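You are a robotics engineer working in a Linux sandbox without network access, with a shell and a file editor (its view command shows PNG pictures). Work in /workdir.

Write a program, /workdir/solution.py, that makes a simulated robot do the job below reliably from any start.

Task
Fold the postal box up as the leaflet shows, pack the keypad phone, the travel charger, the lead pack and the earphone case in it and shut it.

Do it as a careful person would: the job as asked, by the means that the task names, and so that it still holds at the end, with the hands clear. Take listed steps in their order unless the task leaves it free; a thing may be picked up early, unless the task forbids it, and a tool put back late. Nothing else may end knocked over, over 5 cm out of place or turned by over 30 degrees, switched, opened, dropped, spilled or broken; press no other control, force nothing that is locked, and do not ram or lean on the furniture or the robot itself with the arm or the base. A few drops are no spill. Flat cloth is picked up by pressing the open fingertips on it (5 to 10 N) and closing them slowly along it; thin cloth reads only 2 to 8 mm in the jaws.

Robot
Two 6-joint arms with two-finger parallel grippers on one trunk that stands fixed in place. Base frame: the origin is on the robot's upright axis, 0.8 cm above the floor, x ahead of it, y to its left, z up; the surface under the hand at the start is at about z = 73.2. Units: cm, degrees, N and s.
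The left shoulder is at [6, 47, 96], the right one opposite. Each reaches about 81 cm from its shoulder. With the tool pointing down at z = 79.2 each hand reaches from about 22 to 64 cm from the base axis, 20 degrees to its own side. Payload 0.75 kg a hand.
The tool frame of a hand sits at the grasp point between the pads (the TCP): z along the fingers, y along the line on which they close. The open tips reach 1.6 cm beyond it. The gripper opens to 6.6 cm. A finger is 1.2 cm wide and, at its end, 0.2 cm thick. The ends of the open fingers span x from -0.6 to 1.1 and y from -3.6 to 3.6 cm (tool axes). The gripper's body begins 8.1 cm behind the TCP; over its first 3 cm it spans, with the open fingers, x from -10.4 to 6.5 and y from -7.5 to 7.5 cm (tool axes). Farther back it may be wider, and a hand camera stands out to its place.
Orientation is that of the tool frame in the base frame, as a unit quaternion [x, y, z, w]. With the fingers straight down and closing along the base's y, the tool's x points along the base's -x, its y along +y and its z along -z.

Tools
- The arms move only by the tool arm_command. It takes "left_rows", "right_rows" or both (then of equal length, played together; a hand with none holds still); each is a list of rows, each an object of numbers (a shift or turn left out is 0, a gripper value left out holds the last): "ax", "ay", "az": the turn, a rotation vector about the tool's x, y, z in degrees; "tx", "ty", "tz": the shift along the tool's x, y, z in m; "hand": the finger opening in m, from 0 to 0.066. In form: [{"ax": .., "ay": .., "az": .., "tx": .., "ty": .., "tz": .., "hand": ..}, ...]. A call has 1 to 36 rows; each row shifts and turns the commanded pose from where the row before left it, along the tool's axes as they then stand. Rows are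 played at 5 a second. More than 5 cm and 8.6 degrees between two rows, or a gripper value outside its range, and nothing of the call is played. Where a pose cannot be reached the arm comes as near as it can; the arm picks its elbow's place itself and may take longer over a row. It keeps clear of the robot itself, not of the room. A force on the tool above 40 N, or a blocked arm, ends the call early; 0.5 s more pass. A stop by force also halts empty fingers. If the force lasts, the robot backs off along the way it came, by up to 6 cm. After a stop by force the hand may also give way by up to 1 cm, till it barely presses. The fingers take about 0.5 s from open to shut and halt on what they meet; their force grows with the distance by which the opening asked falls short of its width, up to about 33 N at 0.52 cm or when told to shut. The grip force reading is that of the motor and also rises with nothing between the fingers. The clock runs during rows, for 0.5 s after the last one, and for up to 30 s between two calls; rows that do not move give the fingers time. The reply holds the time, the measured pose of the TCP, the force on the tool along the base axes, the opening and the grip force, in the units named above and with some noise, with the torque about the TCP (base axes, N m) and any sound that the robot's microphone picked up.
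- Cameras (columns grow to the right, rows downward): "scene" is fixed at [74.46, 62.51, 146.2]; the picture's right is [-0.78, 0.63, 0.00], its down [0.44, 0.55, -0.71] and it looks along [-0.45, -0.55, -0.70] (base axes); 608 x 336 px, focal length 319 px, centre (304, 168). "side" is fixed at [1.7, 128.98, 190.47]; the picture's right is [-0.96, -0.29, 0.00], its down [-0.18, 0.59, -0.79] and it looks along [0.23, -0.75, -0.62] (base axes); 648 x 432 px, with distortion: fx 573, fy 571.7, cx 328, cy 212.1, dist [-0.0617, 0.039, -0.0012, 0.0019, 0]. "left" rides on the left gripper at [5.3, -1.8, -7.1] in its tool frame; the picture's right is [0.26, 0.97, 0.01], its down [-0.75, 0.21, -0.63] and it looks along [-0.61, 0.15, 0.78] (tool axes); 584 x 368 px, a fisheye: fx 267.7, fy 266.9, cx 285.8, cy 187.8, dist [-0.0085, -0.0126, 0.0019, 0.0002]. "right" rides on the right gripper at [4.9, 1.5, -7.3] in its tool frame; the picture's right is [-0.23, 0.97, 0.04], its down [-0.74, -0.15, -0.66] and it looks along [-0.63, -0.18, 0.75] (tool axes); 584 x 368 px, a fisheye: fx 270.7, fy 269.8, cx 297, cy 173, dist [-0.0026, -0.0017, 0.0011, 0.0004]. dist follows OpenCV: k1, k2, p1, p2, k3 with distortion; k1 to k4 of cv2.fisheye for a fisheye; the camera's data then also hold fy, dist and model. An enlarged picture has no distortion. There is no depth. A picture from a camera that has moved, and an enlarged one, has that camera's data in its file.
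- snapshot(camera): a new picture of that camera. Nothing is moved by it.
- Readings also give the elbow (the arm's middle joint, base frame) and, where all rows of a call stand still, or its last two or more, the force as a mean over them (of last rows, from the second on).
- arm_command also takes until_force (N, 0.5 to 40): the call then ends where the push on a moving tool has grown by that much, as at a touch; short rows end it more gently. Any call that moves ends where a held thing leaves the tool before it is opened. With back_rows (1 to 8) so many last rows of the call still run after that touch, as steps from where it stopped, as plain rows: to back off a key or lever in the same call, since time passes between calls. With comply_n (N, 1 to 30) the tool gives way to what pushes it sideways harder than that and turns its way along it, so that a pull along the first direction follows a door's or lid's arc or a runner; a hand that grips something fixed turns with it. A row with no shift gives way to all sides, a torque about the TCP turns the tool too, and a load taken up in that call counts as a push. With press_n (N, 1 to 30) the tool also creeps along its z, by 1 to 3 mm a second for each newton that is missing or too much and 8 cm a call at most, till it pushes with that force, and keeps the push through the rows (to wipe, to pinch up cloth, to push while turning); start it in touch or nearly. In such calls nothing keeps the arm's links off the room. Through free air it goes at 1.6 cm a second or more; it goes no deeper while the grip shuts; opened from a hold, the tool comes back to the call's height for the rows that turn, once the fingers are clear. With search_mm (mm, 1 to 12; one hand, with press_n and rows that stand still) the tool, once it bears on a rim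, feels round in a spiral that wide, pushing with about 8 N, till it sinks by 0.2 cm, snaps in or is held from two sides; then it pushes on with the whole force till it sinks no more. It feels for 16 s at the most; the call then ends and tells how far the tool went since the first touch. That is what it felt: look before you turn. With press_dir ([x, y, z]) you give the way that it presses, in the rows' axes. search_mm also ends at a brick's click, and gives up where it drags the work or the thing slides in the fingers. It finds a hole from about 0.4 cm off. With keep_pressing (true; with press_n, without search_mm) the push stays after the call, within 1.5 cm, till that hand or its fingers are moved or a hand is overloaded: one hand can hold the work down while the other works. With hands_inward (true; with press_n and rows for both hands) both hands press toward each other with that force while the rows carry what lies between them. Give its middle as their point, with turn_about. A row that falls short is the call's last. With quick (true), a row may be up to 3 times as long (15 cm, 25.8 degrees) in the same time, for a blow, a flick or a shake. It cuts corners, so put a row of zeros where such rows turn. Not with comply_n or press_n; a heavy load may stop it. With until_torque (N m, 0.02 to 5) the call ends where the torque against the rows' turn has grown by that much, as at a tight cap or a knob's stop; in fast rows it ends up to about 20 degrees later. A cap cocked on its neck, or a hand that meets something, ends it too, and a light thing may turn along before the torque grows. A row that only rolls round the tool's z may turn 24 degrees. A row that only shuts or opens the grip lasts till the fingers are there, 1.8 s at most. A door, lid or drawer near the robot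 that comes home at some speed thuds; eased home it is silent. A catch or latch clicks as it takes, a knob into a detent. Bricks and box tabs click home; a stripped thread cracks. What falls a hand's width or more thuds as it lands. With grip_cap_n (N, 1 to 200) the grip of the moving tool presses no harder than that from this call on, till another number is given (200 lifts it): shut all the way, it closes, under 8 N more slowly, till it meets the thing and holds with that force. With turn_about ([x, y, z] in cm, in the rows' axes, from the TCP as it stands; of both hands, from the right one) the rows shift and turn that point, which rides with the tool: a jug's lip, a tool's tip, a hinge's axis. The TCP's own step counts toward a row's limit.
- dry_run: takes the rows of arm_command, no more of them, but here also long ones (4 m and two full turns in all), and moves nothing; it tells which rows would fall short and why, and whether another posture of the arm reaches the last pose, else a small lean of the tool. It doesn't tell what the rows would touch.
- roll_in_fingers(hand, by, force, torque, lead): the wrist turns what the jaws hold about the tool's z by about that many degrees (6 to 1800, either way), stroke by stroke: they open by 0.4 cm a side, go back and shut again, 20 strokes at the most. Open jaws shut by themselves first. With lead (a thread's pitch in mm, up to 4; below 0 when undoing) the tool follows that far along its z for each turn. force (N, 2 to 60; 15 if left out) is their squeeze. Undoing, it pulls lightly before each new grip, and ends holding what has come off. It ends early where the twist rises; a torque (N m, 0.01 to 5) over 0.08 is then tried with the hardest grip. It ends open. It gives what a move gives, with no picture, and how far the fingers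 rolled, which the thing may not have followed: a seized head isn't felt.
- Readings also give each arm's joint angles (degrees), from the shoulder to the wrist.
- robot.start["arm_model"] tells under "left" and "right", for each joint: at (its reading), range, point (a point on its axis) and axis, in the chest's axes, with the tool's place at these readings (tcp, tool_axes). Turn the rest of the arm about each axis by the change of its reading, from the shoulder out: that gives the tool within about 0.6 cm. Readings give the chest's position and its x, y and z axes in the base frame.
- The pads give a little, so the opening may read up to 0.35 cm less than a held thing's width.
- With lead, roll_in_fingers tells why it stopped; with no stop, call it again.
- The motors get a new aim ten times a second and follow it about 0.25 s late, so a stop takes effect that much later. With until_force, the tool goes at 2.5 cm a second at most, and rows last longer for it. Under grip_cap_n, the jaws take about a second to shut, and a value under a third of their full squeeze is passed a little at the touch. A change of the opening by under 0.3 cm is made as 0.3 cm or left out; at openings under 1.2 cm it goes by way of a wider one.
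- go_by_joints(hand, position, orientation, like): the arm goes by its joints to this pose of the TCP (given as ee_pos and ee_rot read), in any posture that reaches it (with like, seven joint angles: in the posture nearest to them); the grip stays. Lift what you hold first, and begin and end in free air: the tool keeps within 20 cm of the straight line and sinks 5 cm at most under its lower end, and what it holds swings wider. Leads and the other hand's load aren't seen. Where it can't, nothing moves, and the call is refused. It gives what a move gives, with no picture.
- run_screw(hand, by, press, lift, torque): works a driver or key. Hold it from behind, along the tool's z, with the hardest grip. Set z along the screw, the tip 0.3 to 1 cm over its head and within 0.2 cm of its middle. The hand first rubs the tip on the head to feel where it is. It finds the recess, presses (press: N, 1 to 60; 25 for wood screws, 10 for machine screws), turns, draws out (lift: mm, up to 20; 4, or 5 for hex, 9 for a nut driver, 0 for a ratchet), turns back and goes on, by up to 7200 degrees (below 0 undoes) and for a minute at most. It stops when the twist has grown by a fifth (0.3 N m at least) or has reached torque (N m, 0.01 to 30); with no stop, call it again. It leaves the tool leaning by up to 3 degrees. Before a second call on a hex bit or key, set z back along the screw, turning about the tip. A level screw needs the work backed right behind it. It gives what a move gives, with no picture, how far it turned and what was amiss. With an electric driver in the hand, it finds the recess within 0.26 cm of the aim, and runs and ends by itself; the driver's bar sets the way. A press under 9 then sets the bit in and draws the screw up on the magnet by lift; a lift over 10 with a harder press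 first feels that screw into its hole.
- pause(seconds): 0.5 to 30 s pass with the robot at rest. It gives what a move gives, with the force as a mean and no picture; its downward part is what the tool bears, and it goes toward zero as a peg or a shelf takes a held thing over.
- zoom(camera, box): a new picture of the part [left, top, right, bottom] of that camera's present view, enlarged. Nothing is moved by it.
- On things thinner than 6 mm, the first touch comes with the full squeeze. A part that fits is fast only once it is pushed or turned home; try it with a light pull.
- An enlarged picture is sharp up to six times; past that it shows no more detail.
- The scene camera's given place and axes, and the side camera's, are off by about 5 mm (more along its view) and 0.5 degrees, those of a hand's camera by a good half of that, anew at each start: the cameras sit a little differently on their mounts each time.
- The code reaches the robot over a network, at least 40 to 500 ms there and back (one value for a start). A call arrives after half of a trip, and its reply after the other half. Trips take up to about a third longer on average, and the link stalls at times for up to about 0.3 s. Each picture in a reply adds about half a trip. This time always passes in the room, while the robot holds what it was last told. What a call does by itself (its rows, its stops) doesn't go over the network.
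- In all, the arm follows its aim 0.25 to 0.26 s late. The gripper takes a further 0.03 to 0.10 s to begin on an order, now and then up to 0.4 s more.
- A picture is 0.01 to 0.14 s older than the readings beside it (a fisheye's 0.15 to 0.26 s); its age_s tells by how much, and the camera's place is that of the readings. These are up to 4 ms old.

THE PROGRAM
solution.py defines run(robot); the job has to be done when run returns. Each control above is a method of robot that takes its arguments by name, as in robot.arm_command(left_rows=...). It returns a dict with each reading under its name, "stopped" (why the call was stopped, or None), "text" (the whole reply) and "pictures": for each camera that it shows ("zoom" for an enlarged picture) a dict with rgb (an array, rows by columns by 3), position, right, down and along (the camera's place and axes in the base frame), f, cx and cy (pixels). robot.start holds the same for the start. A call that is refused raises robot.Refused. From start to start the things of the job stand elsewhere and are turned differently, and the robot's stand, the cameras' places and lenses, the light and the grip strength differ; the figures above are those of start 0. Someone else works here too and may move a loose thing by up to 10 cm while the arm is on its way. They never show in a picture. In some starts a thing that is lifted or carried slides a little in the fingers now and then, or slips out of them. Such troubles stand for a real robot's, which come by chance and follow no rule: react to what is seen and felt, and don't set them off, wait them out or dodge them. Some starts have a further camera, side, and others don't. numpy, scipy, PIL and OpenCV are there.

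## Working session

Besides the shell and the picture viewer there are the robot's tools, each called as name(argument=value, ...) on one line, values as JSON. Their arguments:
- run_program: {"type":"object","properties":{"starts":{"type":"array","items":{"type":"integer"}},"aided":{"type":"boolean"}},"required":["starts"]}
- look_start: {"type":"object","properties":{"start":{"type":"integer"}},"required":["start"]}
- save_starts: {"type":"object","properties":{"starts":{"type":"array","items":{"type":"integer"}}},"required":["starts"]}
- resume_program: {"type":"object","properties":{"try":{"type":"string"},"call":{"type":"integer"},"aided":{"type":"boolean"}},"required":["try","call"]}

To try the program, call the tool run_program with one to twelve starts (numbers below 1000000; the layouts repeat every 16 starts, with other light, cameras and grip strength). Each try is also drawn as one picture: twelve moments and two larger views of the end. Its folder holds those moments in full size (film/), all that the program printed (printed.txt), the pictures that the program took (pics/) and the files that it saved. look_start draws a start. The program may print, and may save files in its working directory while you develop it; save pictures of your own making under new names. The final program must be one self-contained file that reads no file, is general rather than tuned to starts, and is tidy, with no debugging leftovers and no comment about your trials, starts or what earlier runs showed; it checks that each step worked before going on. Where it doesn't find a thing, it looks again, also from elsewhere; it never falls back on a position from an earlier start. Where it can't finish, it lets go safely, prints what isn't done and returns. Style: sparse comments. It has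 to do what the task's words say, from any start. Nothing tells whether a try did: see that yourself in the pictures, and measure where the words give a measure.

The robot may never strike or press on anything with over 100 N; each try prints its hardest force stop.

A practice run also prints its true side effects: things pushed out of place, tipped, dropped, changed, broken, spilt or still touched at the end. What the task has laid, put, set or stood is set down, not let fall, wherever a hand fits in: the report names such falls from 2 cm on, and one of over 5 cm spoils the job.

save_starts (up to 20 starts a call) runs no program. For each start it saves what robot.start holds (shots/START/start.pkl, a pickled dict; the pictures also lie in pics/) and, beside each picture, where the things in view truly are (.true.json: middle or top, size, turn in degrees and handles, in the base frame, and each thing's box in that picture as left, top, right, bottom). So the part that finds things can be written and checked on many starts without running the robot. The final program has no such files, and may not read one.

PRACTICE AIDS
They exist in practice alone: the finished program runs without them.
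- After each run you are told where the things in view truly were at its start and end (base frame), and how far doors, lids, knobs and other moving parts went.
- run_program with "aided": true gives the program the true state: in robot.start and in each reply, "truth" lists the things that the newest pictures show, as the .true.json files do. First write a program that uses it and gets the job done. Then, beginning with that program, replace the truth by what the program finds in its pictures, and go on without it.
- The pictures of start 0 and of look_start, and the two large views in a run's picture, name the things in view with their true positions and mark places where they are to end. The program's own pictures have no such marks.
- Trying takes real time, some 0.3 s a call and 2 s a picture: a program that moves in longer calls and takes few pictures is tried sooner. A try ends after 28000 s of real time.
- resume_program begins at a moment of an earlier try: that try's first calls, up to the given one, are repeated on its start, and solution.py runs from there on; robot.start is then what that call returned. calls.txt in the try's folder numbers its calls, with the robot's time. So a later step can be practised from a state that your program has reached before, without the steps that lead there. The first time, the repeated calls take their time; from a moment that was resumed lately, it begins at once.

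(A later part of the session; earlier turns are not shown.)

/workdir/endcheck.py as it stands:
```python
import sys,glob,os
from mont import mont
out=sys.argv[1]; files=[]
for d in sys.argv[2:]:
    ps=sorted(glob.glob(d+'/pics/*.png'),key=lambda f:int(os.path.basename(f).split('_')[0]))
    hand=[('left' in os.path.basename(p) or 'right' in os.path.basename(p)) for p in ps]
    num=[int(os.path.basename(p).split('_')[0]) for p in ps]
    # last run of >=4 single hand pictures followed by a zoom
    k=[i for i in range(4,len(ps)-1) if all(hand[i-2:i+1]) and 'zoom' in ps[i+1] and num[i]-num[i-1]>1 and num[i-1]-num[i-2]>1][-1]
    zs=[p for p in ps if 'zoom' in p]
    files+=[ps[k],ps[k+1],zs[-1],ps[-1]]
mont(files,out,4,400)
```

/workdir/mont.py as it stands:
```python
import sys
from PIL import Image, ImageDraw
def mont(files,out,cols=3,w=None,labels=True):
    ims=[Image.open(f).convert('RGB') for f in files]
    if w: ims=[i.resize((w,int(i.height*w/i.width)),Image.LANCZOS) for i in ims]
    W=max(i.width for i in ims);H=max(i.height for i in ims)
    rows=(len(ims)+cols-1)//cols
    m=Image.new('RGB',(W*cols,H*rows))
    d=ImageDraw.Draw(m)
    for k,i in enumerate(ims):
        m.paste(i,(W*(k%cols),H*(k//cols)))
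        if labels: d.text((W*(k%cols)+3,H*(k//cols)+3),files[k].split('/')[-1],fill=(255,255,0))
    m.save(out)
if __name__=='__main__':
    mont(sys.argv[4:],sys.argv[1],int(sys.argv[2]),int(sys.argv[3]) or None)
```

run_program(starts=[130000,130017,130034,130051,130068,130085,130102,130119])

```text
start 130000: the program ran to its end; ended at 1598 s after 1106 calls; force stops 0; side effects: none; picture: runs/112_start130000/film.png
truly, at the start (base frame, cm): postal box middle [42.2, -13.6, 73.3], turned -3.0 degrees; keypad phone middle [62.6, 30.7, 74.0], turned 178.0 degrees; postal box inside top [42.3, -13.4, 73.5], turned -3.0 degrees; travel charger middle [32.8, 31.3, 74.2], turned -72.0 degrees; lead pack middle [48.9, -38.0, 74.2], turned -176.0 degrees; earphone case middle [39.4, -38.6, 74.2], turned 81.0 degrees; postal box left lid wing middle [30.9, 9.1, 73.3], turned to 0.0 degrees (shut 90.0, open 0.0); postal box wall top middle [41.5, -27.5, 73.3], turned to -0.0 degrees (shut 90.0, open 0.0); postal box inner wall middle [41.3, -30.2, 73.3], turned to -0.0 degrees (shut 90.0, open 0.0); postal box front wall middle [41.6, -24.7, 73.3], turned to -0.0 degrees (shut 90.0, open 0.0); postal box lid middle [43.5, 8.1, 73.3], turned to 0.0 degrees (shut 90.0, open 0.0); postal box left back ear middle [29.3, -1.8, 73.3], turned to 0.0 degrees (shut 90.0, open 0.0); postal box back wall middle [42.9, -2.5, 73.3], turned to -0.0 degrees (shut 90.0, open 0.0); postal box left front ear middle [28.0, -24.1, 73.3], turned to -0.0 degrees (shut 90.0, open 0.0); postal box lid flap middle [44.1, 18.2, 73.3], turned to 0.0 degrees (shut 90.0, open 0.0); postal box left side middle [28.6, -12.8, 73.3], turned to 0.0 degrees (shut 90.0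, open 0.0)
truly, at the end (base frame, cm): postal box middle [40.3, 4.9, 73.3], turned 20.0 degrees; keypad phone middle [35.4, 7.4, 74.3], turned 110.0 degrees; postal box inside top [40.3, 5.0, 73.5], turned 20.0 degrees; travel charger middle [45.7, 3.3, 74.5], turned 111.0 degrees; lead pack middle [37.0, 0.3, 74.5], turned 110.0 degrees; earphone case middle [44.5, 9.9, 74.5], turned 20.0 degrees; postal box back wall middle [37.3, 13.0, 75.8], turned to 88.4 degrees (shut 90.0, open 0.0); postal box right back ear middle [45.3, 15.6, 75.8], turned to 89.5 degrees (shut 90.0, open 0.0); postal box left back ear middle [29.5, 9.7, 75.8], turned to 90.7 degrees (shut 90.0, open 0.0); postal box lid middle [40.1, 5.5, 77.9], turned to 93.9 degrees (shut 90.0, open 0.0); postal box right lid wing middle [50.2, 9.0, 76.0], turned to 90.1 degrees (shut 90.0, open 0.0); postal box right side middle [50.8, 8.8, 75.8], turned to 89.7 degrees (shut 90.0, open 0.0); postal box wall top middle [43.2, -3.0, 78.3], turned to 79.7 degrees (shut 90.0, open 0.0); postal box front wall middle [43.4, -3.3, 75.8], turned to 89.5 degrees (shut 90.0, open 0.0); postal box left lid wing middle [30.2, 1.5, 76.0], turned to 92.6 degrees (shut 90.0, open 0.0); postal box inner wall middle [43.1, -2.6, 75.9], turned to 99.3 degrees (shut 90.0, open 0.0)
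truly, parts that move: postal box left lid wing turns from 90 (shut) to 0 (open) degrees: 0 at the start, 0 to 167.7 on the way, 92.6 at the end; postal box wall top turns from 90 (shut) to 0 (open) degrees: -0 at the start, -0.2 to 98.1 on the way, 79.7 at the end; postal box inner wall turns from 90 (shut) to 0 (open) degrees: -0 at the start, -0.4 to 111.9 on the way, 99.3 at the end; postal box front wall turns from 90 (shut) to 0 (open) degrees: -0 at the start, -0 to 90.9 on the way, 89.5 at the end; postal box lid turns from 90 (shut) to 0 (open) degrees: 0 at the start, -0.4 to 93.9 on the way, 93.9 at the end; postal box left back ear turns from 90 (shut) to 0 (open) degrees: 0 at the start, -77.1 to 172 on the way, 90.7 at the end; postal box back wall turns from 90 (shut) to 0 (open) degrees: -0 at the start, -1.1 to 91.5 on the way, 88.4 at the end; postal box left front ear turns from 90 (shut) to 0 (open) degrees: -0 at the start, -77.2 to 172 on the way, 89.6 at the end

start 130017: the program ran to its end; ended at 1596 s after 1119 calls; force stops 0; side effects: none; picture: runs/112_start130017/film.png
truly, at the start (base frame, cm): postal box middle [44.1, -1.0, 75.1], turned -172.0 degrees; keypad phone middle [52.6, -42.3, 75.7], turned -91.0 degrees; postal box inside top [44.2, -1.2, 75.2], turned -172.0 degrees; travel charger middle [38.2, 28.1, 76.0], turned 116.0 degrees; lead pack middle [28.1, 26.5, 75.9], turned -83.0 degrees; earphone case middle [67.6, -35.4, 75.9], turned -66.0 degrees; postal box right front ear middle [29.2, 8.3, 75.1], turned to -0.0 degrees (shut 90.0, open 0.0); postal box right lid wing middle [34.6, -24.5, 75.1], turned to 0.0 degrees (shut 90.0, open 0.0); postal box wall top middle [42.3, 12.8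, 75.1], turned to -0.0 degrees (shut 90.0, open 0.0); postal box right back ear middle [32.2, -13.8, 75.1], turned to 0.0 degrees (shut 90.0, open 0.0); postal box inner wall middle [41.9, 15.5, 75.1], turned to -0.0 degrees (shut 90.0, open 0.0); postal box front wall middle [42.7, 10.0, 75.1], turned to -0.0 degrees (shut 90.0, open 0.0); postal box back wall middle [45.6, -12.0, 75.1], turned to -0.0 degrees (shut 90.0, open 0.0); postal box lid middle [47.1, -22.5, 75.1], turned to 0.0 degrees (shut 90.0, open 0.0); postal box right side middle [30.7, -2.8, 75.1], turned to 0.0 degrees (shut 90.0, open 0.0); postal box lid flap middle [48.4, -32.6, 75.1], turned to 0.0 degrees (shut 90.0, open 0.0)
truly, at the end (base frame, cm): postal box middle [40.6, 2.6, 75.1], turned -25.0 degrees; keypad phone middle [39.0, 8.2, 76.0], turned -115.0 degrees; earphone case middle [48.1, 3.6, 76.2], turned -26.0 degrees; postal box left back ear middle [36.5, 13.7, 77.6], turned to 90.9 degrees (shut 90.0, open 0.0); postal box left lid wing middle [31.0, 7.5, 77.7], turned to 88.0 degrees (shut 90.0, open 0.0); postal box back wall middle [44.3, 10.5, 77.6], turned to 88.5 degrees (shut 90.0, open 0.0); postal box left side middle [30.5, 7.4, 77.6], turned to 89.6 degrees (shut 90.0, open 0.0); postal box wall top middle [37.1, -5.0, 80.1], turned to 80.0 degrees (shut 90.0, open 0.0); postal box front wall middle [36.9, -5.3, 77.6], turned to 89.5 degrees (shut 90.0, open 0.0); postal box inner wall middle [37.2, -4.6, 77.7], turned to 99.0 degrees (shut 90.0, open 0.0); postal box lid flap middle [37.4, -4.2, 77.3], turned to 86.1 degrees (shut 90.0, open 0.0); postal box lid middle [40.9, 3.2, 79.7], turned to 93.9 degrees (shut 90.0, open 0.0); postal box right back ear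 middle [51.8, 6.6, 77.6], turned to 89.5 degrees (shut 90.0, open 0.0); postal box right side middle [50.7, -2.2, 77.6], turned to 89.6 degrees (shut 90.0, open 0.0); postal box right lid wing middle [50.5, -1.6, 77.7], turned to 88.0 degrees (shut 90.0, open 0.0)
truly, parts that move: postal box right front ear turns from 90 (shut) to 0 (open) degrees: -0 at the start, -78.6 to 169.9 on the way, 89.6 at the end; postal box right lid wing turns from 90 (shut) to 0 (open) degrees: 0 at the start, 0 to 171.9 on the way, 88 at the end; postal box wall top turns from 90 (shut) to 0 (open) degrees: -0 at the start, -0.2 to 98.4 on the way, 80 at the end; postal box right back ear turns from 90 (shut) to 0 (open) degrees: 0 at the start, -78.5 to 168.7 on the way, 89.5 at the end; postal box inner wall turns from 90 (shut) to 0 (open) degrees: -0 at the start, -0.5 to 110.8 on the way, 99 at the end; postal box front wall turns from 90 (shut) to 0 (open) degrees: -0 at the start, -0 to 90.8 on the way, 89.5 at the end; postal box back wall turns from 90 (shut) to 0 (open) degrees: -0 at the start, -0.5 to 90.5 on the way, 88.5 at the end; postal box lid turns from 90 (shut) to 0 (open) degrees: 0 at the start, -0.4 to 93.9 on the way, 93.9 at the end

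start 130034: the program ran to its end; ended at 1948 s after 1023 calls; force stops 0; side effects: none; picture: runs/112_start130034/film.png
truly, at the start (base frame, cm): postal box middle [38.7, -1.3, 74.0], turned 140.0 degrees; keypad phone middle [38.5, 40.2, 74.7], turned -29.0 degrees; postal box inside top [38.6, -1.5, 74.1], turned 140.0 degrees; travel charger middle [25.7, 26.3, 74.9], turned -51.0 degrees; lead pack middle [52.4, -27.7, 74.8], turned -64.0 degrees; earphone case middle [60.1, -41.7, 74.9], turned 87.0 degrees; postal box right front ear middle [35.5, 16.0, 74.0], turned to -0.0 degrees (shut 90.0, open 0.0); postal box right side middle [28.3, 7.4, 74.0], turned to 0.0 degrees (shut 90.0, open 0.0); postal box front wall middle [45.9, 7.2, 74.0], turned to -0.0 degrees (shut 90.0, open 0.0); postal box wall top middle [47.7, 9.3, 74.0], turned to -0.0 degrees (shut 90.0, open 0.0); postal box inner wall middle [49.4, 11.4, 74.0], turned to -0.0 degrees (shut 90.0, open 0.0); postal box right back ear middle [21.2, -1.0, 74.0], turned to 0.0 degrees (shut 90.0, open 0.0); postal box back wall middle [31.5, -9.8, 74.0], turned to -0.0 degrees (shut 90.0, open 0.0); postal box lid middle [24.7, -18.0, 74.0], turned to -0.0 degrees (shut 90.0, open 0.0); postal box left back ear middle [42.0, -18.5, 74.0], turned to 0.0 degrees (shut 90.0, open 0.0); postal box left lid wing middle [34.2, -26.3, 74.0], turned to 0.0 degrees (shut 90.0, open 0.0)
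truly, at the end (base frame, cm): postal box middle [38.3, -3.8, 74.0], turned 166.0 degrees; keypad phone middle [41.0, -8.7, 75.0], turned 77.0 degrees; postal box inside top [38.2, -4.0, 74.1], turned 166.0 degrees; travel charger middle [34.2, 0.7, 75.2], turned -104.0 degrees; lead pack middle [43.2, -2.3, 75.1], turned 76.0 degrees; earphone case middle [31.5, -6.1, 75.2], turned -15.0 degrees; postal box back wall middle [36.1, -12.3, 76.5], turned to 87.5 degrees (shut 90.0, open 0.0); postal box left back ear middle [44.3, -14.0, 76.4], turned to 89.5 degrees (shut 90.0, open 0.0); postal box right back ear middle [28.1, -9.8, 76.5], turned to 89.4 degrees (shut 90.0, open 0.0); postal box lid middle [38.1, -4.5, 78.7], turned to 94.0 degrees (shut 90.0, open 0.0); postal box wall top middle [40.3, 4.3, 79.0], turned to 80.3 degrees (shut 90.0, open 0.0); postal box front wall middle [40.4, 4.6, 76.5], turned to 89.5 degrees (shut 90.0, open 0.0); postal box inner wall middle [40.2, 3.9, 76.6], turned to 98.8 degrees (shut 90.0, open 0.0); postal box left lid wing middle [48.4, -6.8, 76.8], turned to 92.6 degrees (shut 90.0, open 0.0); postal box lid flap middle [40.1, 3.5, 76.4], turned to 85.7 degrees (shut 90.0, open 0.0); postal box left side middle [49.0, -6.5, 76.5], turned to 91.1 degrees (shut 90.0, open 0.0)
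truly, parts that move: postal box right front ear turns from 90 (shut) to 0 (open) degrees: -0 at the start, -78.9 to 170.4 on the way, 89.6 at the end; postal box right side turns from 90 (shut) to 0 (open) degrees: 0 at the start, 0 to 161.4 on the way, 89.6 at the end; postal box front wall turns from 90 (shut) to 0 (open) degrees: -0 at the start, -0 to 91 on the way, 89.5 at the end; postal box wall top turns from 90 (shut) to 0 (open) degrees: -0 at the start, -0 to 99 on the way, 80.3 at the end; postal box inner wall turns from 90 (shut) to 0 (open) degrees: -0 at the start, -0.1 to 111.1 on the way, 98.8 at the end; postal box right back ear turns from 90 (shut) to 0 (open) degrees: 0 at the start, -78.9 to 169 on the way, 89.4 at the end; postal box back wall turns from 90 (shut) to 0 (open) degrees: -0 at the start, -0.1 to 90.5 on the way, 87.5 at the end; postal box lid turns from 90 (shut) to 0 (open) degrees: -0 at the start, -0.4 to 94 on the way, 94 at the end

start 130051: the program ran to its end; ended at 1746 s after 1133 calls; force stops 0; side effects: none; picture: runs/112_start130051/film.png
truly, at the start (base frame, cm): postal box middle [38.6, 10.2, 75.1], turned -179.0 degrees; keypad phone middle [59.2, 43.2, 75.8], turned -23.0 degrees; postal box inside top [38.6, 10.0, 75.2], turned -179.0 degrees; travel charger middle [59.5, -24.5, 76.0], turned -156.0 degrees; lead pack middle [44.8, 36.4, 75.9], turned 133.0 degrees; earphone case middle [61.3, -39.0, 75.9], turned 76.0 degrees; postal box lid middle [38.9, -11.5, 75.1], turned to 0.0 degrees (shut 90.0, open 0.0); postal box right lid wing middle [26.3, -12.0, 75.1], turned to 0.0 degrees (shut 90.0, open 0.0); postal box lid flap middle [39.0, -21.7, 75.1], turned to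 0.0 degrees (shut 90.0, open 0.0); postal box back wall middle [38.8, -0.9, 75.1], turned to -0.0 degrees (shut 90.0, open 0.0); postal box right back ear middle [25.2, -1.0, 75.1], turned to 0.0 degrees (shut 90.0, open 0.0); postal box wall top middle [38.5, 24.1, 75.1], turned to -0.0 degrees (shut 90.0, open 0.0); postal box front wall middle [38.5, 21.3, 75.1], turned to -0.0 degrees (shut 90.0, open 0.0); postal box inner wall middle [38.4, 26.9, 75.1], turned to -0.0 degrees (shut 90.0, open 0.0); postal box left lid wing middle [51.5, -11.7, 75.1], turned to 0.0 degrees (shut 90.0, open 0.0); postal box right front ear middle [24.9, 21.3, 75.1], turned to -0.0 degrees (shut 90.0, open 0.0)
truly, at the end (base frame, cm): postal box middle [41.4, 0.9, 75.1], turned -169.0 degrees; keypad phone middle [46.1, -2.1, 76.1], turned -77.0 degrees; postal box inside top [41.4, 0.8, 75.2], turned -169.0 degrees; travel charger middle [35.8, 3.1, 76.3], turned -79.0 degrees; lead pack middle [45.3, 4.8, 76.2], turned -77.0 degrees; earphone case middle [36.1, -3.9, 76.2], turned -170.0 degrees; postal box wall top middle [39.8, 9.1, 80.0], turned to 80.2 degrees (shut 90.0, open 0.0); postal box front wall middle [39.7, 9.5, 77.5], turned to 89.5 degrees (shut 90.0, open 0.0); postal box right back ear middle [34.7, -8.8, 77.5], turned to 90.7 degrees (shut 90.0, open 0.0); postal box inner wall middle [39.9, 8.8, 77.7], turned to 98.9 degrees (shut 90.0, open 0.0); postal box right front ear middle [31.7, 7.6, 77.5], turned to 89.6 degrees (shut 90.0, open 0.0); postal box lid flap middle [40.0, 8.3, 77.4], turned to 86.3 degrees (shut 90.0, open 0.0); postal box back wall middle [43.1, -7.6, 77.5], turned to 88.3 degrees (shut 90.0, open 0.0); postal box right lid wing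 middle [31.0, -1.5, 77.8], turned to 90.2 degrees (shut 90.0, open 0.0); postal box right side middle [30.4, -1.2, 77.5], turned to 89.5 degrees (shut 90.0, open 0.0); postal box lid middle [41.5, 0.3, 79.7], turned to 93.6 degrees (shut 90.0, open 0.0)
truly, parts that move: postal box lid turns from 90 (shut) to 0 (open) degrees: 0 at the start, -0.4 to 93.6 on the way, 93.6 at the end; postal box right lid wing turns from 90 (shut) to 0 (open) degrees: 0 at the start, 0 to 169.6 on the way, 90.2 at the end; postal box lid flap turns from 90 (shut) to 0 (open) degrees: 0 at the start, 0 to 126 on the way, 86.3 at the end; postal box back wall turns from 90 (shut) to 0 (open) degrees: -0 at the start, -0.1 to 90.6 on the way, 88.3 at the end; postal box right back ear turns from 90 (shut) to 0 (open) degrees: 0 at the start, -78.6 to 171.4 on the way, 90.7 at the end; postal box wall top turns from 90 (shut) to 0 (open) degrees: -0 at the start, -0.5 to 98 on the way, 80.2 at the end; postal box front wall turns from 90 (shut) to 0 (open) degrees: -0 at the start, -0 to 90.8 on the way, 89.5 at the end; postal box inner wall turns from 90 (shut) to 0 (open) degrees: -0 at the start, -0.5 to 106.4 on the way, 98.9 at the end
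trying again: the side+ does not come up

start 130068: the program ran to its end; ended at 1938 s after 1273 calls; force stops 1, the hardest at 40 N; side effects: none; picture: runs/112_start130068/film.png
truly, at the start (base frame, cm): postal box middle [31.4, -5.3, 74.6], turned 155.0 degrees; keypad phone middle [34.4, 35.5, 75.2], turned 55.0 degrees; postal box inside top [31.3, -5.4, 74.7], turned 155.0 degrees; travel charger middle [45.7, -45.8, 75.5], turned 134.0 degrees; lead pack middle [48.8, -36.0, 75.5], turned 154.0 degrees; earphone case middle [48.8, 23.0, 75.5], turned -8.0 degrees; postal box left back ear middle [39.0, -21.0, 74.6], turned to 0.0 degrees (shut 90.0, open 0.0); postal box left lid wing middle [33.5, -30.6, 74.6], turned to 0.0 degrees (shut 90.0, open 0.0); postal box left side middle [43.7, -11.0, 74.6], turned to 0.0 degrees (shut 90.0, open 0.0); postal box back wall middle [26.7, -15.3, 74.6], turned to -0.0 degrees (shut 90.0, open 0.0); postal box lid middle [22.2, -25.0, 74.6], turned to -0.0 degrees (shut 90.0, open 0.0); postal box right front ear middle [23.8, 10.7, 74.6], turned to -0.0 degrees (shut 90.0, open 0.0); postal box front wall middle [36.1, 4.8, 74.6], turned to -0.0 degrees (shut 90.0, open 0.0); postal box wall top middle [37.2, 7.4, 74.6], turned to -0.0 degrees (shut 90.0, open 0.0); postal box right side middle [19.0, 0.5, 74.6], turned to 0.0 degrees (shut 90.0, open 0.0); postal box inner wall middle [38.4, 9.8, 74.6], turned to -0.0 degrees (shut 90.0, open 0.0)
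truly, at the end (base frame, cm): postal box middle [34.0, 1.7, 74.6], turned 173.0 degrees; keypad phone middle [37.4, -3.1, 75.5], turned -97.0 degrees; postal box inside top [33.9, 1.6, 74.7], turned 173.0 degrees; travel charger middle [29.3, 5.5, 75.8], turned -96.0 degrees; lead pack middle [38.7, 4.0, 75.8], turned -97.0 degrees; earphone case middle [27.7, -1.4, 75.8], turned 173.0 degrees; postal box wall top middle [34.9, 10.0, 79.5], turned to 81.3 degrees (shut 90.0, open 0.0); postal box right front ear middle [26.8, 11.0, 77.0], turned to 89.6 degrees (shut 90.0, open 0.0); postal box front wall middle [35.0, 10.4, 77.0], turned to 89.5 degrees (shut 90.0, open 0.0); postal box inner wall middle [34.9, 9.7, 77.2], turned to 97.8 degrees (shut 90.0, open 0.0); postal box lid flap middle [34.8, 9.2, 76.8], turned to 85.0 degrees (shut 90.0, open 0.0); postal box back wall middle [32.9, -7.0, 77.0], turned to 87.6 degrees (shut 90.0, open 0.0); postal box left back ear middle [41.3, -7.5, 77.0], turned to 89.4 degrees (shut 90.0, open 0.0); postal box right back ear middle [24.6, -5.5, 77.0], turned to 89.4 degrees (shut 90.0, open 0.0); postal box lid middle [33.9, 1.0, 79.1], turned to 94.7 degrees (shut 90.0, open 0.0); postal box right side middle [22.9, 3.1, 77.0], turned to 89.6 degrees (shut 90.0, open 0.0)
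truly, parts that move: postal box left back ear turns from 90 (shut) to 0 (open) degrees: 0 at the start, -78.9 to 168.6 on the way, 89.4 at the end; postal box left lid wing turns from 90 (shut) to 0 (open) degrees: 0 at the start, 0 to 170.7 on the way, 89.7 at the end; postal box left side turns from 90 (shut) to 0 (open) degrees: 0 at the start, 0 to 161.4 on the way, 89.9 at the end; postal box back wall turns from 90 (shut) to 0 (open) degrees: -0 at the start, -0.1 to 91.5 on the way, 87.6 at the end; postal box lid turns from 90 (shut) to 0 (open) degrees: -0 at the start, -0.5 to 94.8 on the way, 94.7 at the end; postal box right front ear turns from 90 (shut) to 0 (open) degrees: -0 at the start, -69.6 to 171.9 on the way, 89.6 at the end; postal box front wall turns from 90 (shut) to 0 (open) degrees: -0 at the start, -0 to 90.8 on the way, 89.5 at the end; postal box wall top turns from 90 (shut) to 0 (open) degrees: -0 at the start, -1.6 to 97.9 on the way, 81.3 at the end
trying again: the wing+ does not come up
trying again: stopped in row 9 (right hand): the force on the tool passed its limit at 40 N (the readings are from after the stop); the commanded pose is now the measured one

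start 130085: the program ran to its end; ended at 1842 s after 1064 calls; force stops 0; side effects: none; picture: runs/112_start130085/film.png
truly, at the start (base frame, cm): postal box middle [49.4, -2.6, 74.7], turned 180.0 degrees; keypad phone middle [35.5, 27.1, 75.3], turned 24.0 degrees; postal box inside top [49.4, -2.7, 74.8], turned 180.0 degrees; travel charger middle [37.9, -43.6, 75.6], turned -73.0 degrees; lead pack middle [49.2, 28.9, 75.6], turned 150.0 degrees; earphone case middle [64.8, -39.0, 75.6], turned -144.0 degrees; postal box right front ear middle [35.9, 8.8, 74.7], turned to -0.0 degrees (shut 90.0, open 0.0); postal box right lid wing middle [36.7, -24.5, 74.7], turned to 0.0 degrees (shut 90.0, open 0.0); postal box right side middle [35.8, -2.4, 74.7], turned to 0.0 degrees (shut 90.0, open 0.0); postal box right back ear middle [35.8, -13.5, 74.7], turned to 0.0 degrees (shut 90.0, open 0.0); postal box wall top middle [49.6, 11.4, 74.7], turned to -0.0 degrees (shut 90.0, open 0.0); postal box front wall middle [49.5, 8.6, 74.7], turned to -0.0 degrees (shut 90.0, open 0.0); postal box inner wall middle [49.6, 14.1, 74.7], turned to -0.0 degrees (shut 90.0, open 0.0); postal box lid middle [49.3, -24.3, 74.7], turned to 0.0 degrees (shut 90.0, open 0.0); postal box back wall middle [49.4, -13.7, 74.7], turned to -0.0 degrees (shut 90.0, open 0.0); postal box lid flap middle [49.2, -34.4, 74.7], turned to 0.0 degrees (shut 90.0, open 0.0)
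truly, at the end (base frame, cm): postal box middle [42.8, 0.8, 74.7], turned -176.0 degrees; keypad phone middle [46.7, -3.0, 75.6], turned 94.0 degrees; postal box inside top [42.9, 0.6, 74.8], turned -176.0 degrees; travel charger middle [36.4, 3.6, 75.9], turned 93.0 degrees; lead pack middle [46.6, 3.5, 75.9], turned -86.0 degrees; earphone case middle [37.0, -3.2, 75.9], turned 4.0 degrees; postal box wall top middle [42.3, 9.1, 79.6], turned to 80.5 degrees (shut 90.0, open 0.0); postal box right back ear middle [35.0, -8.1, 77.2], turned to 89.4 degrees (shut 90.0, open 0.0); postal box front wall middle [42.3, 9.5, 77.1], turned to 89.5 degrees (shut 90.0, open 0.0); postal box inner wall middle [42.3, 8.7, 77.3], turned to 98.6 degrees (shut 90.0, open 0.0); postal box lid flap middle [42.4, 8.3, 77.2], turned to 85.9 degrees (shut 90.0, open 0.0); postal box back wall middle [43.4, -8.0, 77.1], turned to 87.5 degrees (shut 90.0, open 0.0); postal box right lid wing middle [32.3, -0.3, 77.5], turned to 92.9 degrees (shut 90.0, open 0.0); postal box right side middle [31.7, 0.1, 77.1], turned to 89.5 degrees (shut 90.0, open 0.0); postal box lid middle [42.9, 0.1, 79.4], turned to 93.8 degrees (shut 90.0, open 0.0); postal box left side middle [54.0, 1.5, 77.1], turned to 90.1 degrees (shut 90.0, open 0.0)
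truly, parts that move: postal box right front ear turns from 90 (shut) to 0 (open) degrees: -0 at the start, -77.6 to 169.9 on the way, 89.6 at the end; postal box right lid wing turns from 90 (shut) to 0 (open) degrees: 0 at the start, 0 to 170 on the way, 92.9 at the end; postal box right side turns from 90 (shut) to 0 (open) degrees: 0 at the start, 0 to 160.8 on the way, 89.5 at the end; postal box right back ear turns from 90 (shut) to 0 (open) degrees: 0 at the start, -77.5 to 167.8 on the way, 89.4 at the end; postal box wall top turns from 90 (shut) to 0 (open) degrees: -0 at the start, -2.5 to 98.5 on the way, 80.5 at the end; postal box front wall turns from 90 (shut) to 0 (open) degrees: -0 at the start, -0 to 90.9 on the way, 89.5 at the end; postal box inner wall turns from 90 (shut) to 0 (open) degrees: -0 at the start, -2.3 to 111.1 on the way, 98.6 at the end; postal box lid turns from 90 (shut) to 0 (open) degrees: 0 at the start, -0.3 to 93.8 on the way, 93.8 at the end

start 130102: the program ran to its end; ended at 1805 s after 1043 calls; force stops 0; side effects: none; picture: runs/112_start130102/film.png
truly, at the start (base frame, cm): postal box middle [42.6, 4.8, 75.0], turned -170.0 degrees; keypad phone middle [28.9, 32.0, 75.7], turned 128.0 degrees; postal box inside top [42.6, 4.6, 75.1], turned -170.0 degrees; travel charger middle [50.0, 32.9, 75.8], turned 174.0 degrees; lead pack middle [46.4, -41.3, 75.8], turned -123.0 degrees; earphone case middle [38.7, -36.0, 75.8], turned -59.0 degrees; postal box right front ear middle [27.2, 13.6, 75.0], turned to -0.0 degrees (shut 90.0, open 0.0); postal box front wall middle [40.7, 15.7, 75.0], turned to -0.0 degrees (shut 90.0, open 0.0); postal box wall top middle [40.2, 18.5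, 75.0], turned to -0.0 degrees (shut 90.0, open 0.0); postal box right side middle [29.1, 2.5, 75.0], turned to 0.0 degrees (shut 90.0, open 0.0); postal box inner wall middle [39.7, 21.2, 75.0], turned to -0.0 degrees (shut 90.0, open 0.0); postal box right back ear middle [31.0, -8.4, 75.0], turned to 0.0 degrees (shut 90.0, open 0.0); postal box right lid wing middle [33.9, -19.1, 75.0], turned to 0.0 degrees (shut 90.0, open 0.0); postal box back wall middle [44.4, -6.2, 75.0], turned to -0.0 degrees (shut 90.0, open 0.0); postal box left front ear middle [54.1, 18.2, 75.0], turned to -0.0 degrees (shut 90.0, open 0.0); postal box left side middle [56.0, 7.1, 75.0], turned to 0.0 degrees (shut 90.0, open 0.0)
truly, at the end (base frame, cm): postal box middle [37.2, 4.0, 75.0], turned 11.0 degrees; keypad phone middle [33.1, 7.4, 76.0], turned -79.0 degrees; postal box inside top [37.2, 4.2, 75.1], turned 11.0 degrees; travel charger middle [43.0, 1.8, 76.1], turned -80.0 degrees; lead pack middle [33.2, 0.2, 76.1], turned 101.0 degrees; earphone case middle [42.6, 8.6, 76.1], turned -170.0 degrees; postal box back wall middle [35.6, 12.7, 77.4], turned to 87.6 degrees (shut 90.0, open 0.0); postal box right back ear middle [43.9, 13.8, 77.4], turned to 89.4 degrees (shut 90.0, open 0.0); postal box left back ear middle [27.4, 10.7, 77.4], turned to 89.4 degrees (shut 90.0, open 0.0); postal box left front ear middle [30.6, -5.7, 77.5], turned to 89.6 degrees (shut 90.0, open 0.0); postal box lid middle [37.1, 4.7, 79.5], turned to 94.7 degrees (shut 90.0, open 0.0); postal box wall top middle [38.7, -4.2, 79.9], turned to 80.6 degrees (shut 90.0, open 0.0); postal box front wall middle [38.8, -4.5, 77.4], turned to 89.5 degrees (shut 90.0, open 0.0); postal box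 inner wall middle [38.7, -3.8, 77.6], turned to 98.5 degrees (shut 90.0, open 0.0); postal box lid flap middle [38.6, -3.3, 77.2], turned to 85.0 degrees (shut 90.0, open 0.0); postal box right lid wing middle [47.5, 6.4, 77.6], turned to 92.6 degrees (shut 90.0, open 0.0)
truly, parts that move: postal box right front ear turns from 90 (shut) to 0 (open) degrees: -0 at the start, -78 to 172 on the way, 89.6 at the end; postal box front wall turns from 90 (shut) to 0 (open) degrees: -0 at the start, -0 to 90.9 on the way, 89.5 at the end; postal box wall top turns from 90 (shut) to 0 (open) degrees: -0 at the start, -0 to 98.4 on the way, 80.6 at the end; postal box right side turns from 90 (shut) to 0 (open) degrees: 0 at the start, 0 to 160.8 on the way, 89.8 at the end; postal box inner wall turns from 90 (shut) to 0 (open) degrees: -0 at the start, -0 to 110.7 on the way, 98.5 at the end; postal box right back ear turns from 90 (shut) to 0 (open) degrees: 0 at the start, -77.9 to 171.3 on the way, 89.4 at the end; postal box right lid wing turns from 90 (shut) to 0 (open) degrees: 0 at the start, 0 to 171.9 on the way, 92.6 at the end; postal box back wall turns from 90 (shut) to 0 (open) degrees: -0 at the start, -0.4 to 90.6 on the way, 87.6 at the end
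trying again: the wing+ does not come up

start 130119: the program ran to its end; ended at 1753 s after 1230 calls; force stops 0; side effects: none; picture: runs/112_start130119/film.png
truly, at the start (base frame, cm): postal box middle [40.8, -4.4, 74.8], turned 177.0 degrees; keypad phone middle [38.4, 22.9, 75.4], turned -122.0 degrees; postal box inside top [40.8, -4.5, 74.9], turned 177.0 degrees; travel charger middle [61.0, 7.6, 75.7], turned 135.0 degrees; lead pack middle [32.9, -45.4, 75.6], turned -12.0 degrees; earphone case middle [49.0, -43.4, 75.6], turned 149.0 degrees; postal box right front ear middle [27.9, 7.7, 74.8], turned to -0.0 degrees (shut 90.0, open 0.0); postal box wall top middle [41.6, 9.5, 74.8], turned to -0.0 degrees (shut 90.0, open 0.0); postal box front wall middle [41.4, 6.8, 74.8], turned to -0.0 degrees (shut 90.0, open 0.0); postal box inner wall middle [41.7, 12.3, 74.8], turned to -0.0 degrees (shut 90.0, open 0.0); postal box left lid wing middle [52.1, -27.1, 74.8], turned to 0.0 degrees (shut 90.0, open 0.0); postal box lid middle [39.5, -26.0, 74.8], turned to 0.0 degrees (shut 90.0, open 0.0); postal box lid flap middle [39.0, -36.2, 74.8], turned to 0.0 degrees (shut 90.0, open 0.0); postal box right side middle [27.2, -3.6, 74.8], turned to 0.0 degrees (shut 90.0, open 0.0); postal box back wall middle [40.1, -15.5, 74.8], turned to -0.0 degrees (shut 90.0, open 0.0); postal box left back ear middle [53.7, -16.2, 74.8], turned to 0.0 degrees (shut 90.0, open 0.0)
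truly, at the end (base frame, cm): postal box middle [46.3, -7.8, 74.8], turned 154.0 degrees; keypad phone middle [48.2, -13.4, 75.7], turned 64.0 degrees; postal box inside top [46.2, -7.9, 74.9], turned 154.0 degrees; travel charger middle [43.0, -2.4, 76.0], turned 65.0 degrees; lead pack middle [50.9, -7.2, 75.9], turned 64.0 degrees; earphone case middle [39.6, -8.7, 75.9], turned -26.0 degrees; postal box back wall middle [42.5, -15.6, 77.2], turned to 87.6 degrees (shut 90.0, open 0.0); postal box right back ear middle [35.1, -11.6, 77.2], turned to 89.4 degrees (shut 90.0, open 0.0); postal box lid middle [46.0, -8.4, 79.3], turned to 94.7 degrees (shut 90.0, open 0.0); postal box right lid wing middle [36.4, -3.5, 77.4], turned to 88.4 degrees (shut 90.0, open 0.0); postal box left lid wing middle [55.6, -12.8, 77.4], turned to 92.7 degrees (shut 90.0, open 0.0); postal box right side middle [36.2, -2.9, 77.2], turned to 89.9 degrees (shut 90.0, open 0.0); postal box left side middle [56.3, -12.6, 77.2], turned to 91.5 degrees (shut 90.0, open 0.0); postal box wall top middle [49.9, -0.2, 79.7], turned to 80.8 degrees (shut 90.0, open 0.0); postal box lid flap middle [49.6, -1.0, 77.0], turned to 85.0 degrees (shut 90.0, open 0.0); postal box inner wall middle [49.8, -0.6, 77.4], turned to 98.3 degrees (shut 90.0, open 0.0)
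truly, parts that move: postal box right front ear turns from 90 (shut) to 0 (open) degrees: -0 at the start, -76.4 to 170.1 on the way, 89.6 at the end; postal box wall top turns from 90 (shut) to 0 (open) degrees: -0 at the start, -0 to 98.2 on the way, 80.8 at the end; postal box front wall turns from 90 (shut) to 0 (open) degrees: -0 at the start, -0 to 90.9 on the way, 89.5 at the end; postal box inner wall turns from 90 (shut) to 0 (open) degrees: -0 at the start, -0.9 to 111.2 on the way, 98.3 at the end; postal box left lid wing turns from 90 (shut) to 0 (open) degrees: 0 at the start, 0 to 171.1 on the way, 92.7 at the end; postal box lid turns from 90 (shut) to 0 (open) degrees: 0 at the start, -0.4 to 94.8 on the way, 94.7 at the end; postal box lid flap turns from 90 (shut) to 0 (open) degrees: 0 at the start, 0 to 126.3 on the way, 85 at the end; postal box right side turns from 90 (shut) to 0 (open) degrees: 0 at the start, 0 to 160.4 on the way, 89.9 at the end
```

```bash
cd /workdir && for d in runs/112_*; do echo "== $d"; cat $d/printed.txt; done; python3 endcheck.py /tmp/e1.png runs/112_start130000 runs/112_start130017 runs/112_start130034 runs/112_start130051; python3 endcheck.py /tmp/e2.png runs/112_start130068 runs/112_start130085 runs/112_start130102 runs/112_start130119
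```

```text
== runs/112_start130000
== runs/112_start130017
== runs/112_start130034
== runs/112_start130051
trying again: the side+ does not come up
== runs/112_start130068
trying again: the wing+ does not come up
trying again: stopped in row 9 (right hand): the force on the tool passed its limit at 40 N (the readings are from after the stop); the commanded pose is now the measured one
== runs/112_start130085
== runs/112_start130102
trying again: the wing+ does not come up
== runs/112_start130119
```

View /tmp/e1.png

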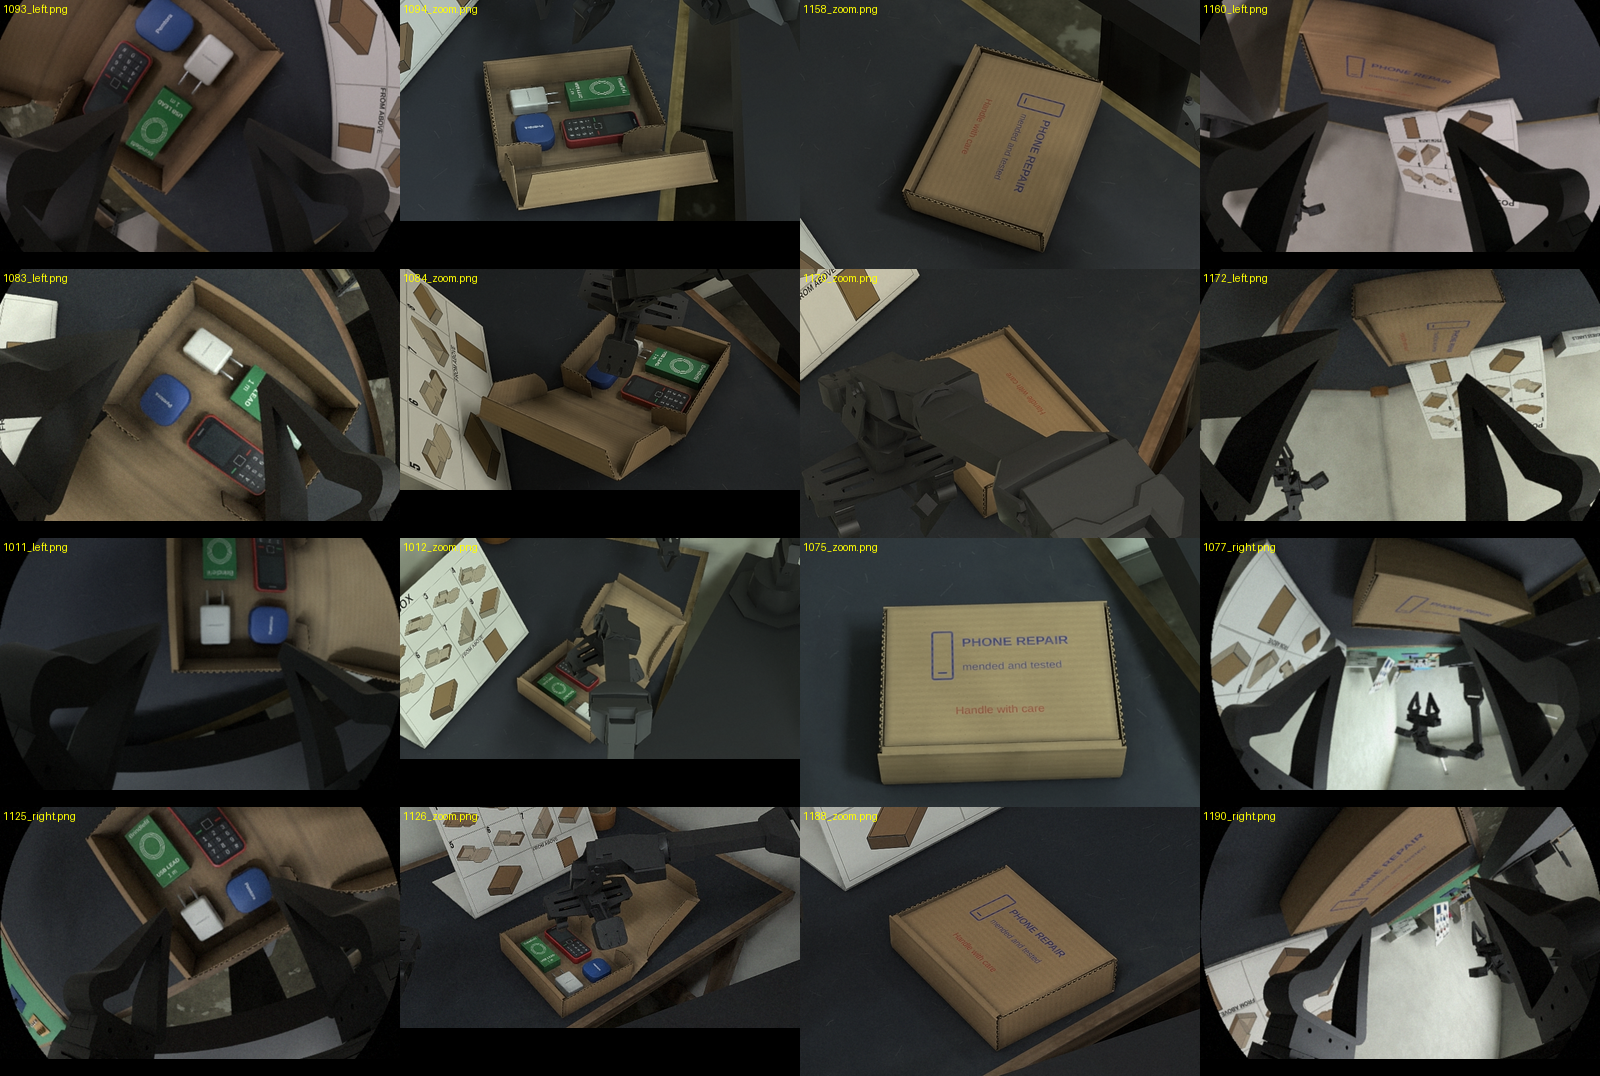

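View /tmp/e2.png

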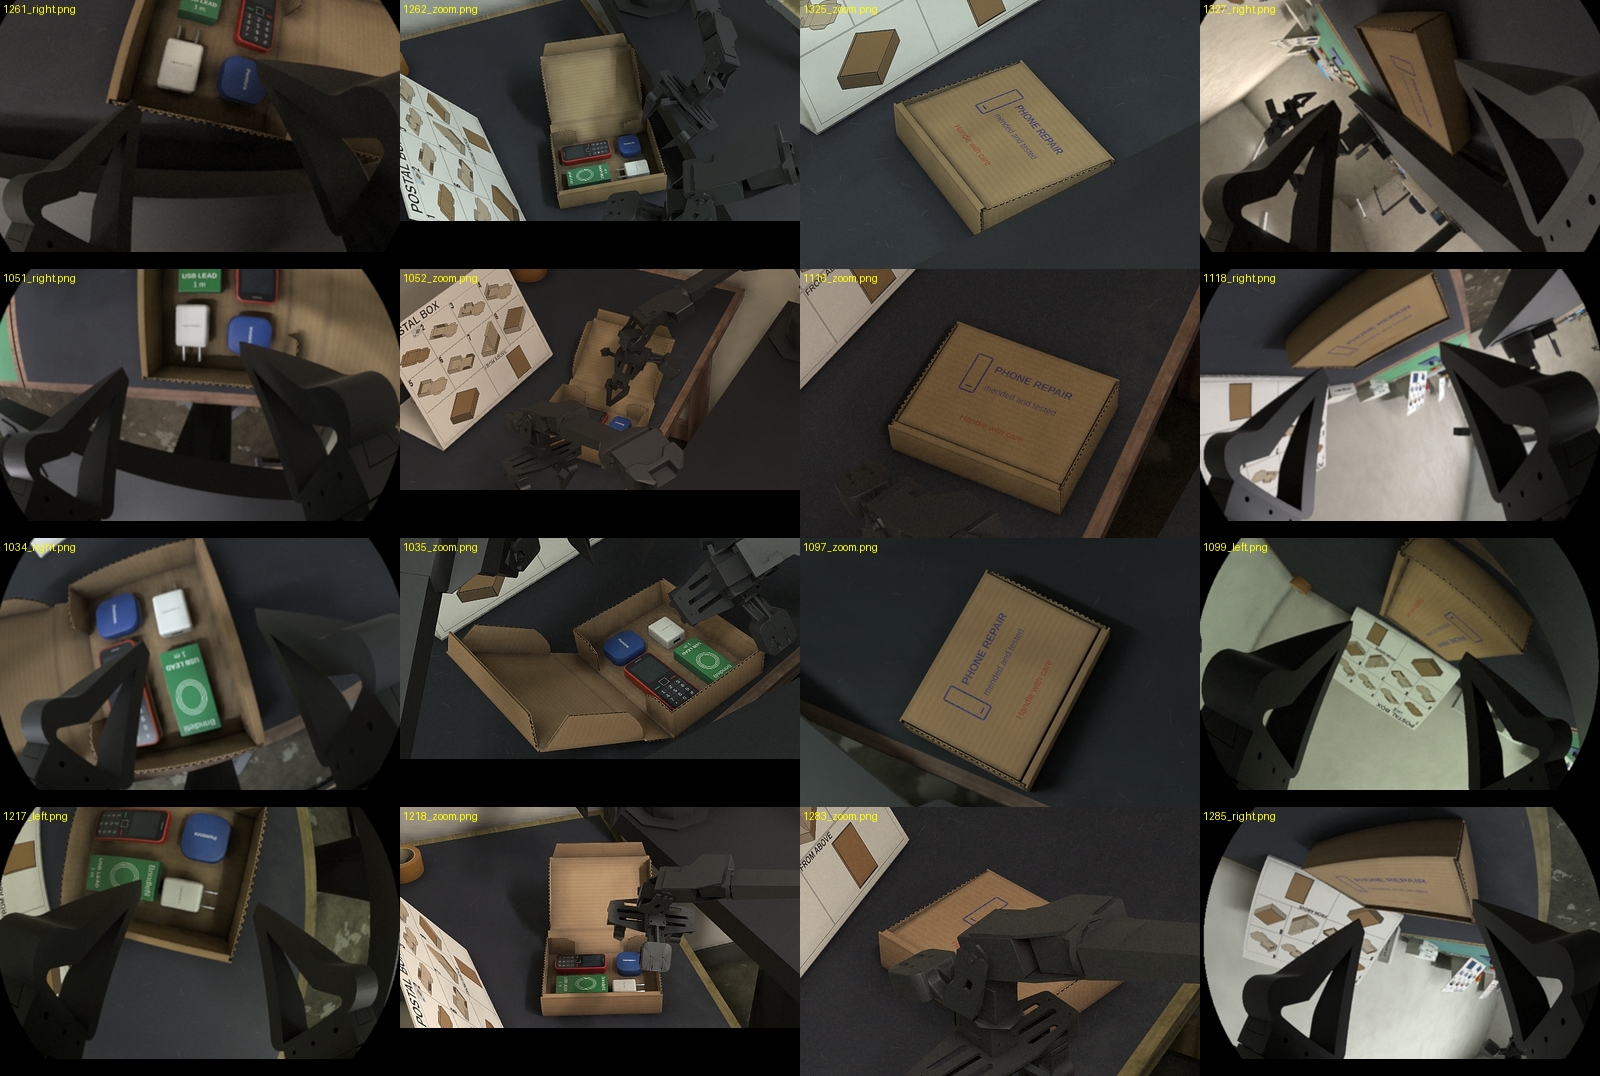

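```bash
cd /workdir && grep -n -i "stop" runs/112_start130068/calls.txt | head; head -3 runs/112_start130068/calls.txt; ls runs/112_start130068 runs/112_start130068/film; df -h /workdir | tail -1
```

```text
1 0.1 s snapshot
2 0.3 s snapshot
3 0.5 s snapshot
runs/112_start130068:
calls.txt
film
film.png
pics
printed.txt
solution.py

runs/112_start130068/film:
00_0s.png
01_45s.png
02_103s.png
03_192s.png
04_336s.png
05_514s.png
06_702s.png
07_869s.png
08_1073s.png
09_1343s.png
10_1638s.png
11_1938s.png
/dev/vda        252G   19G   63G  23% /
```

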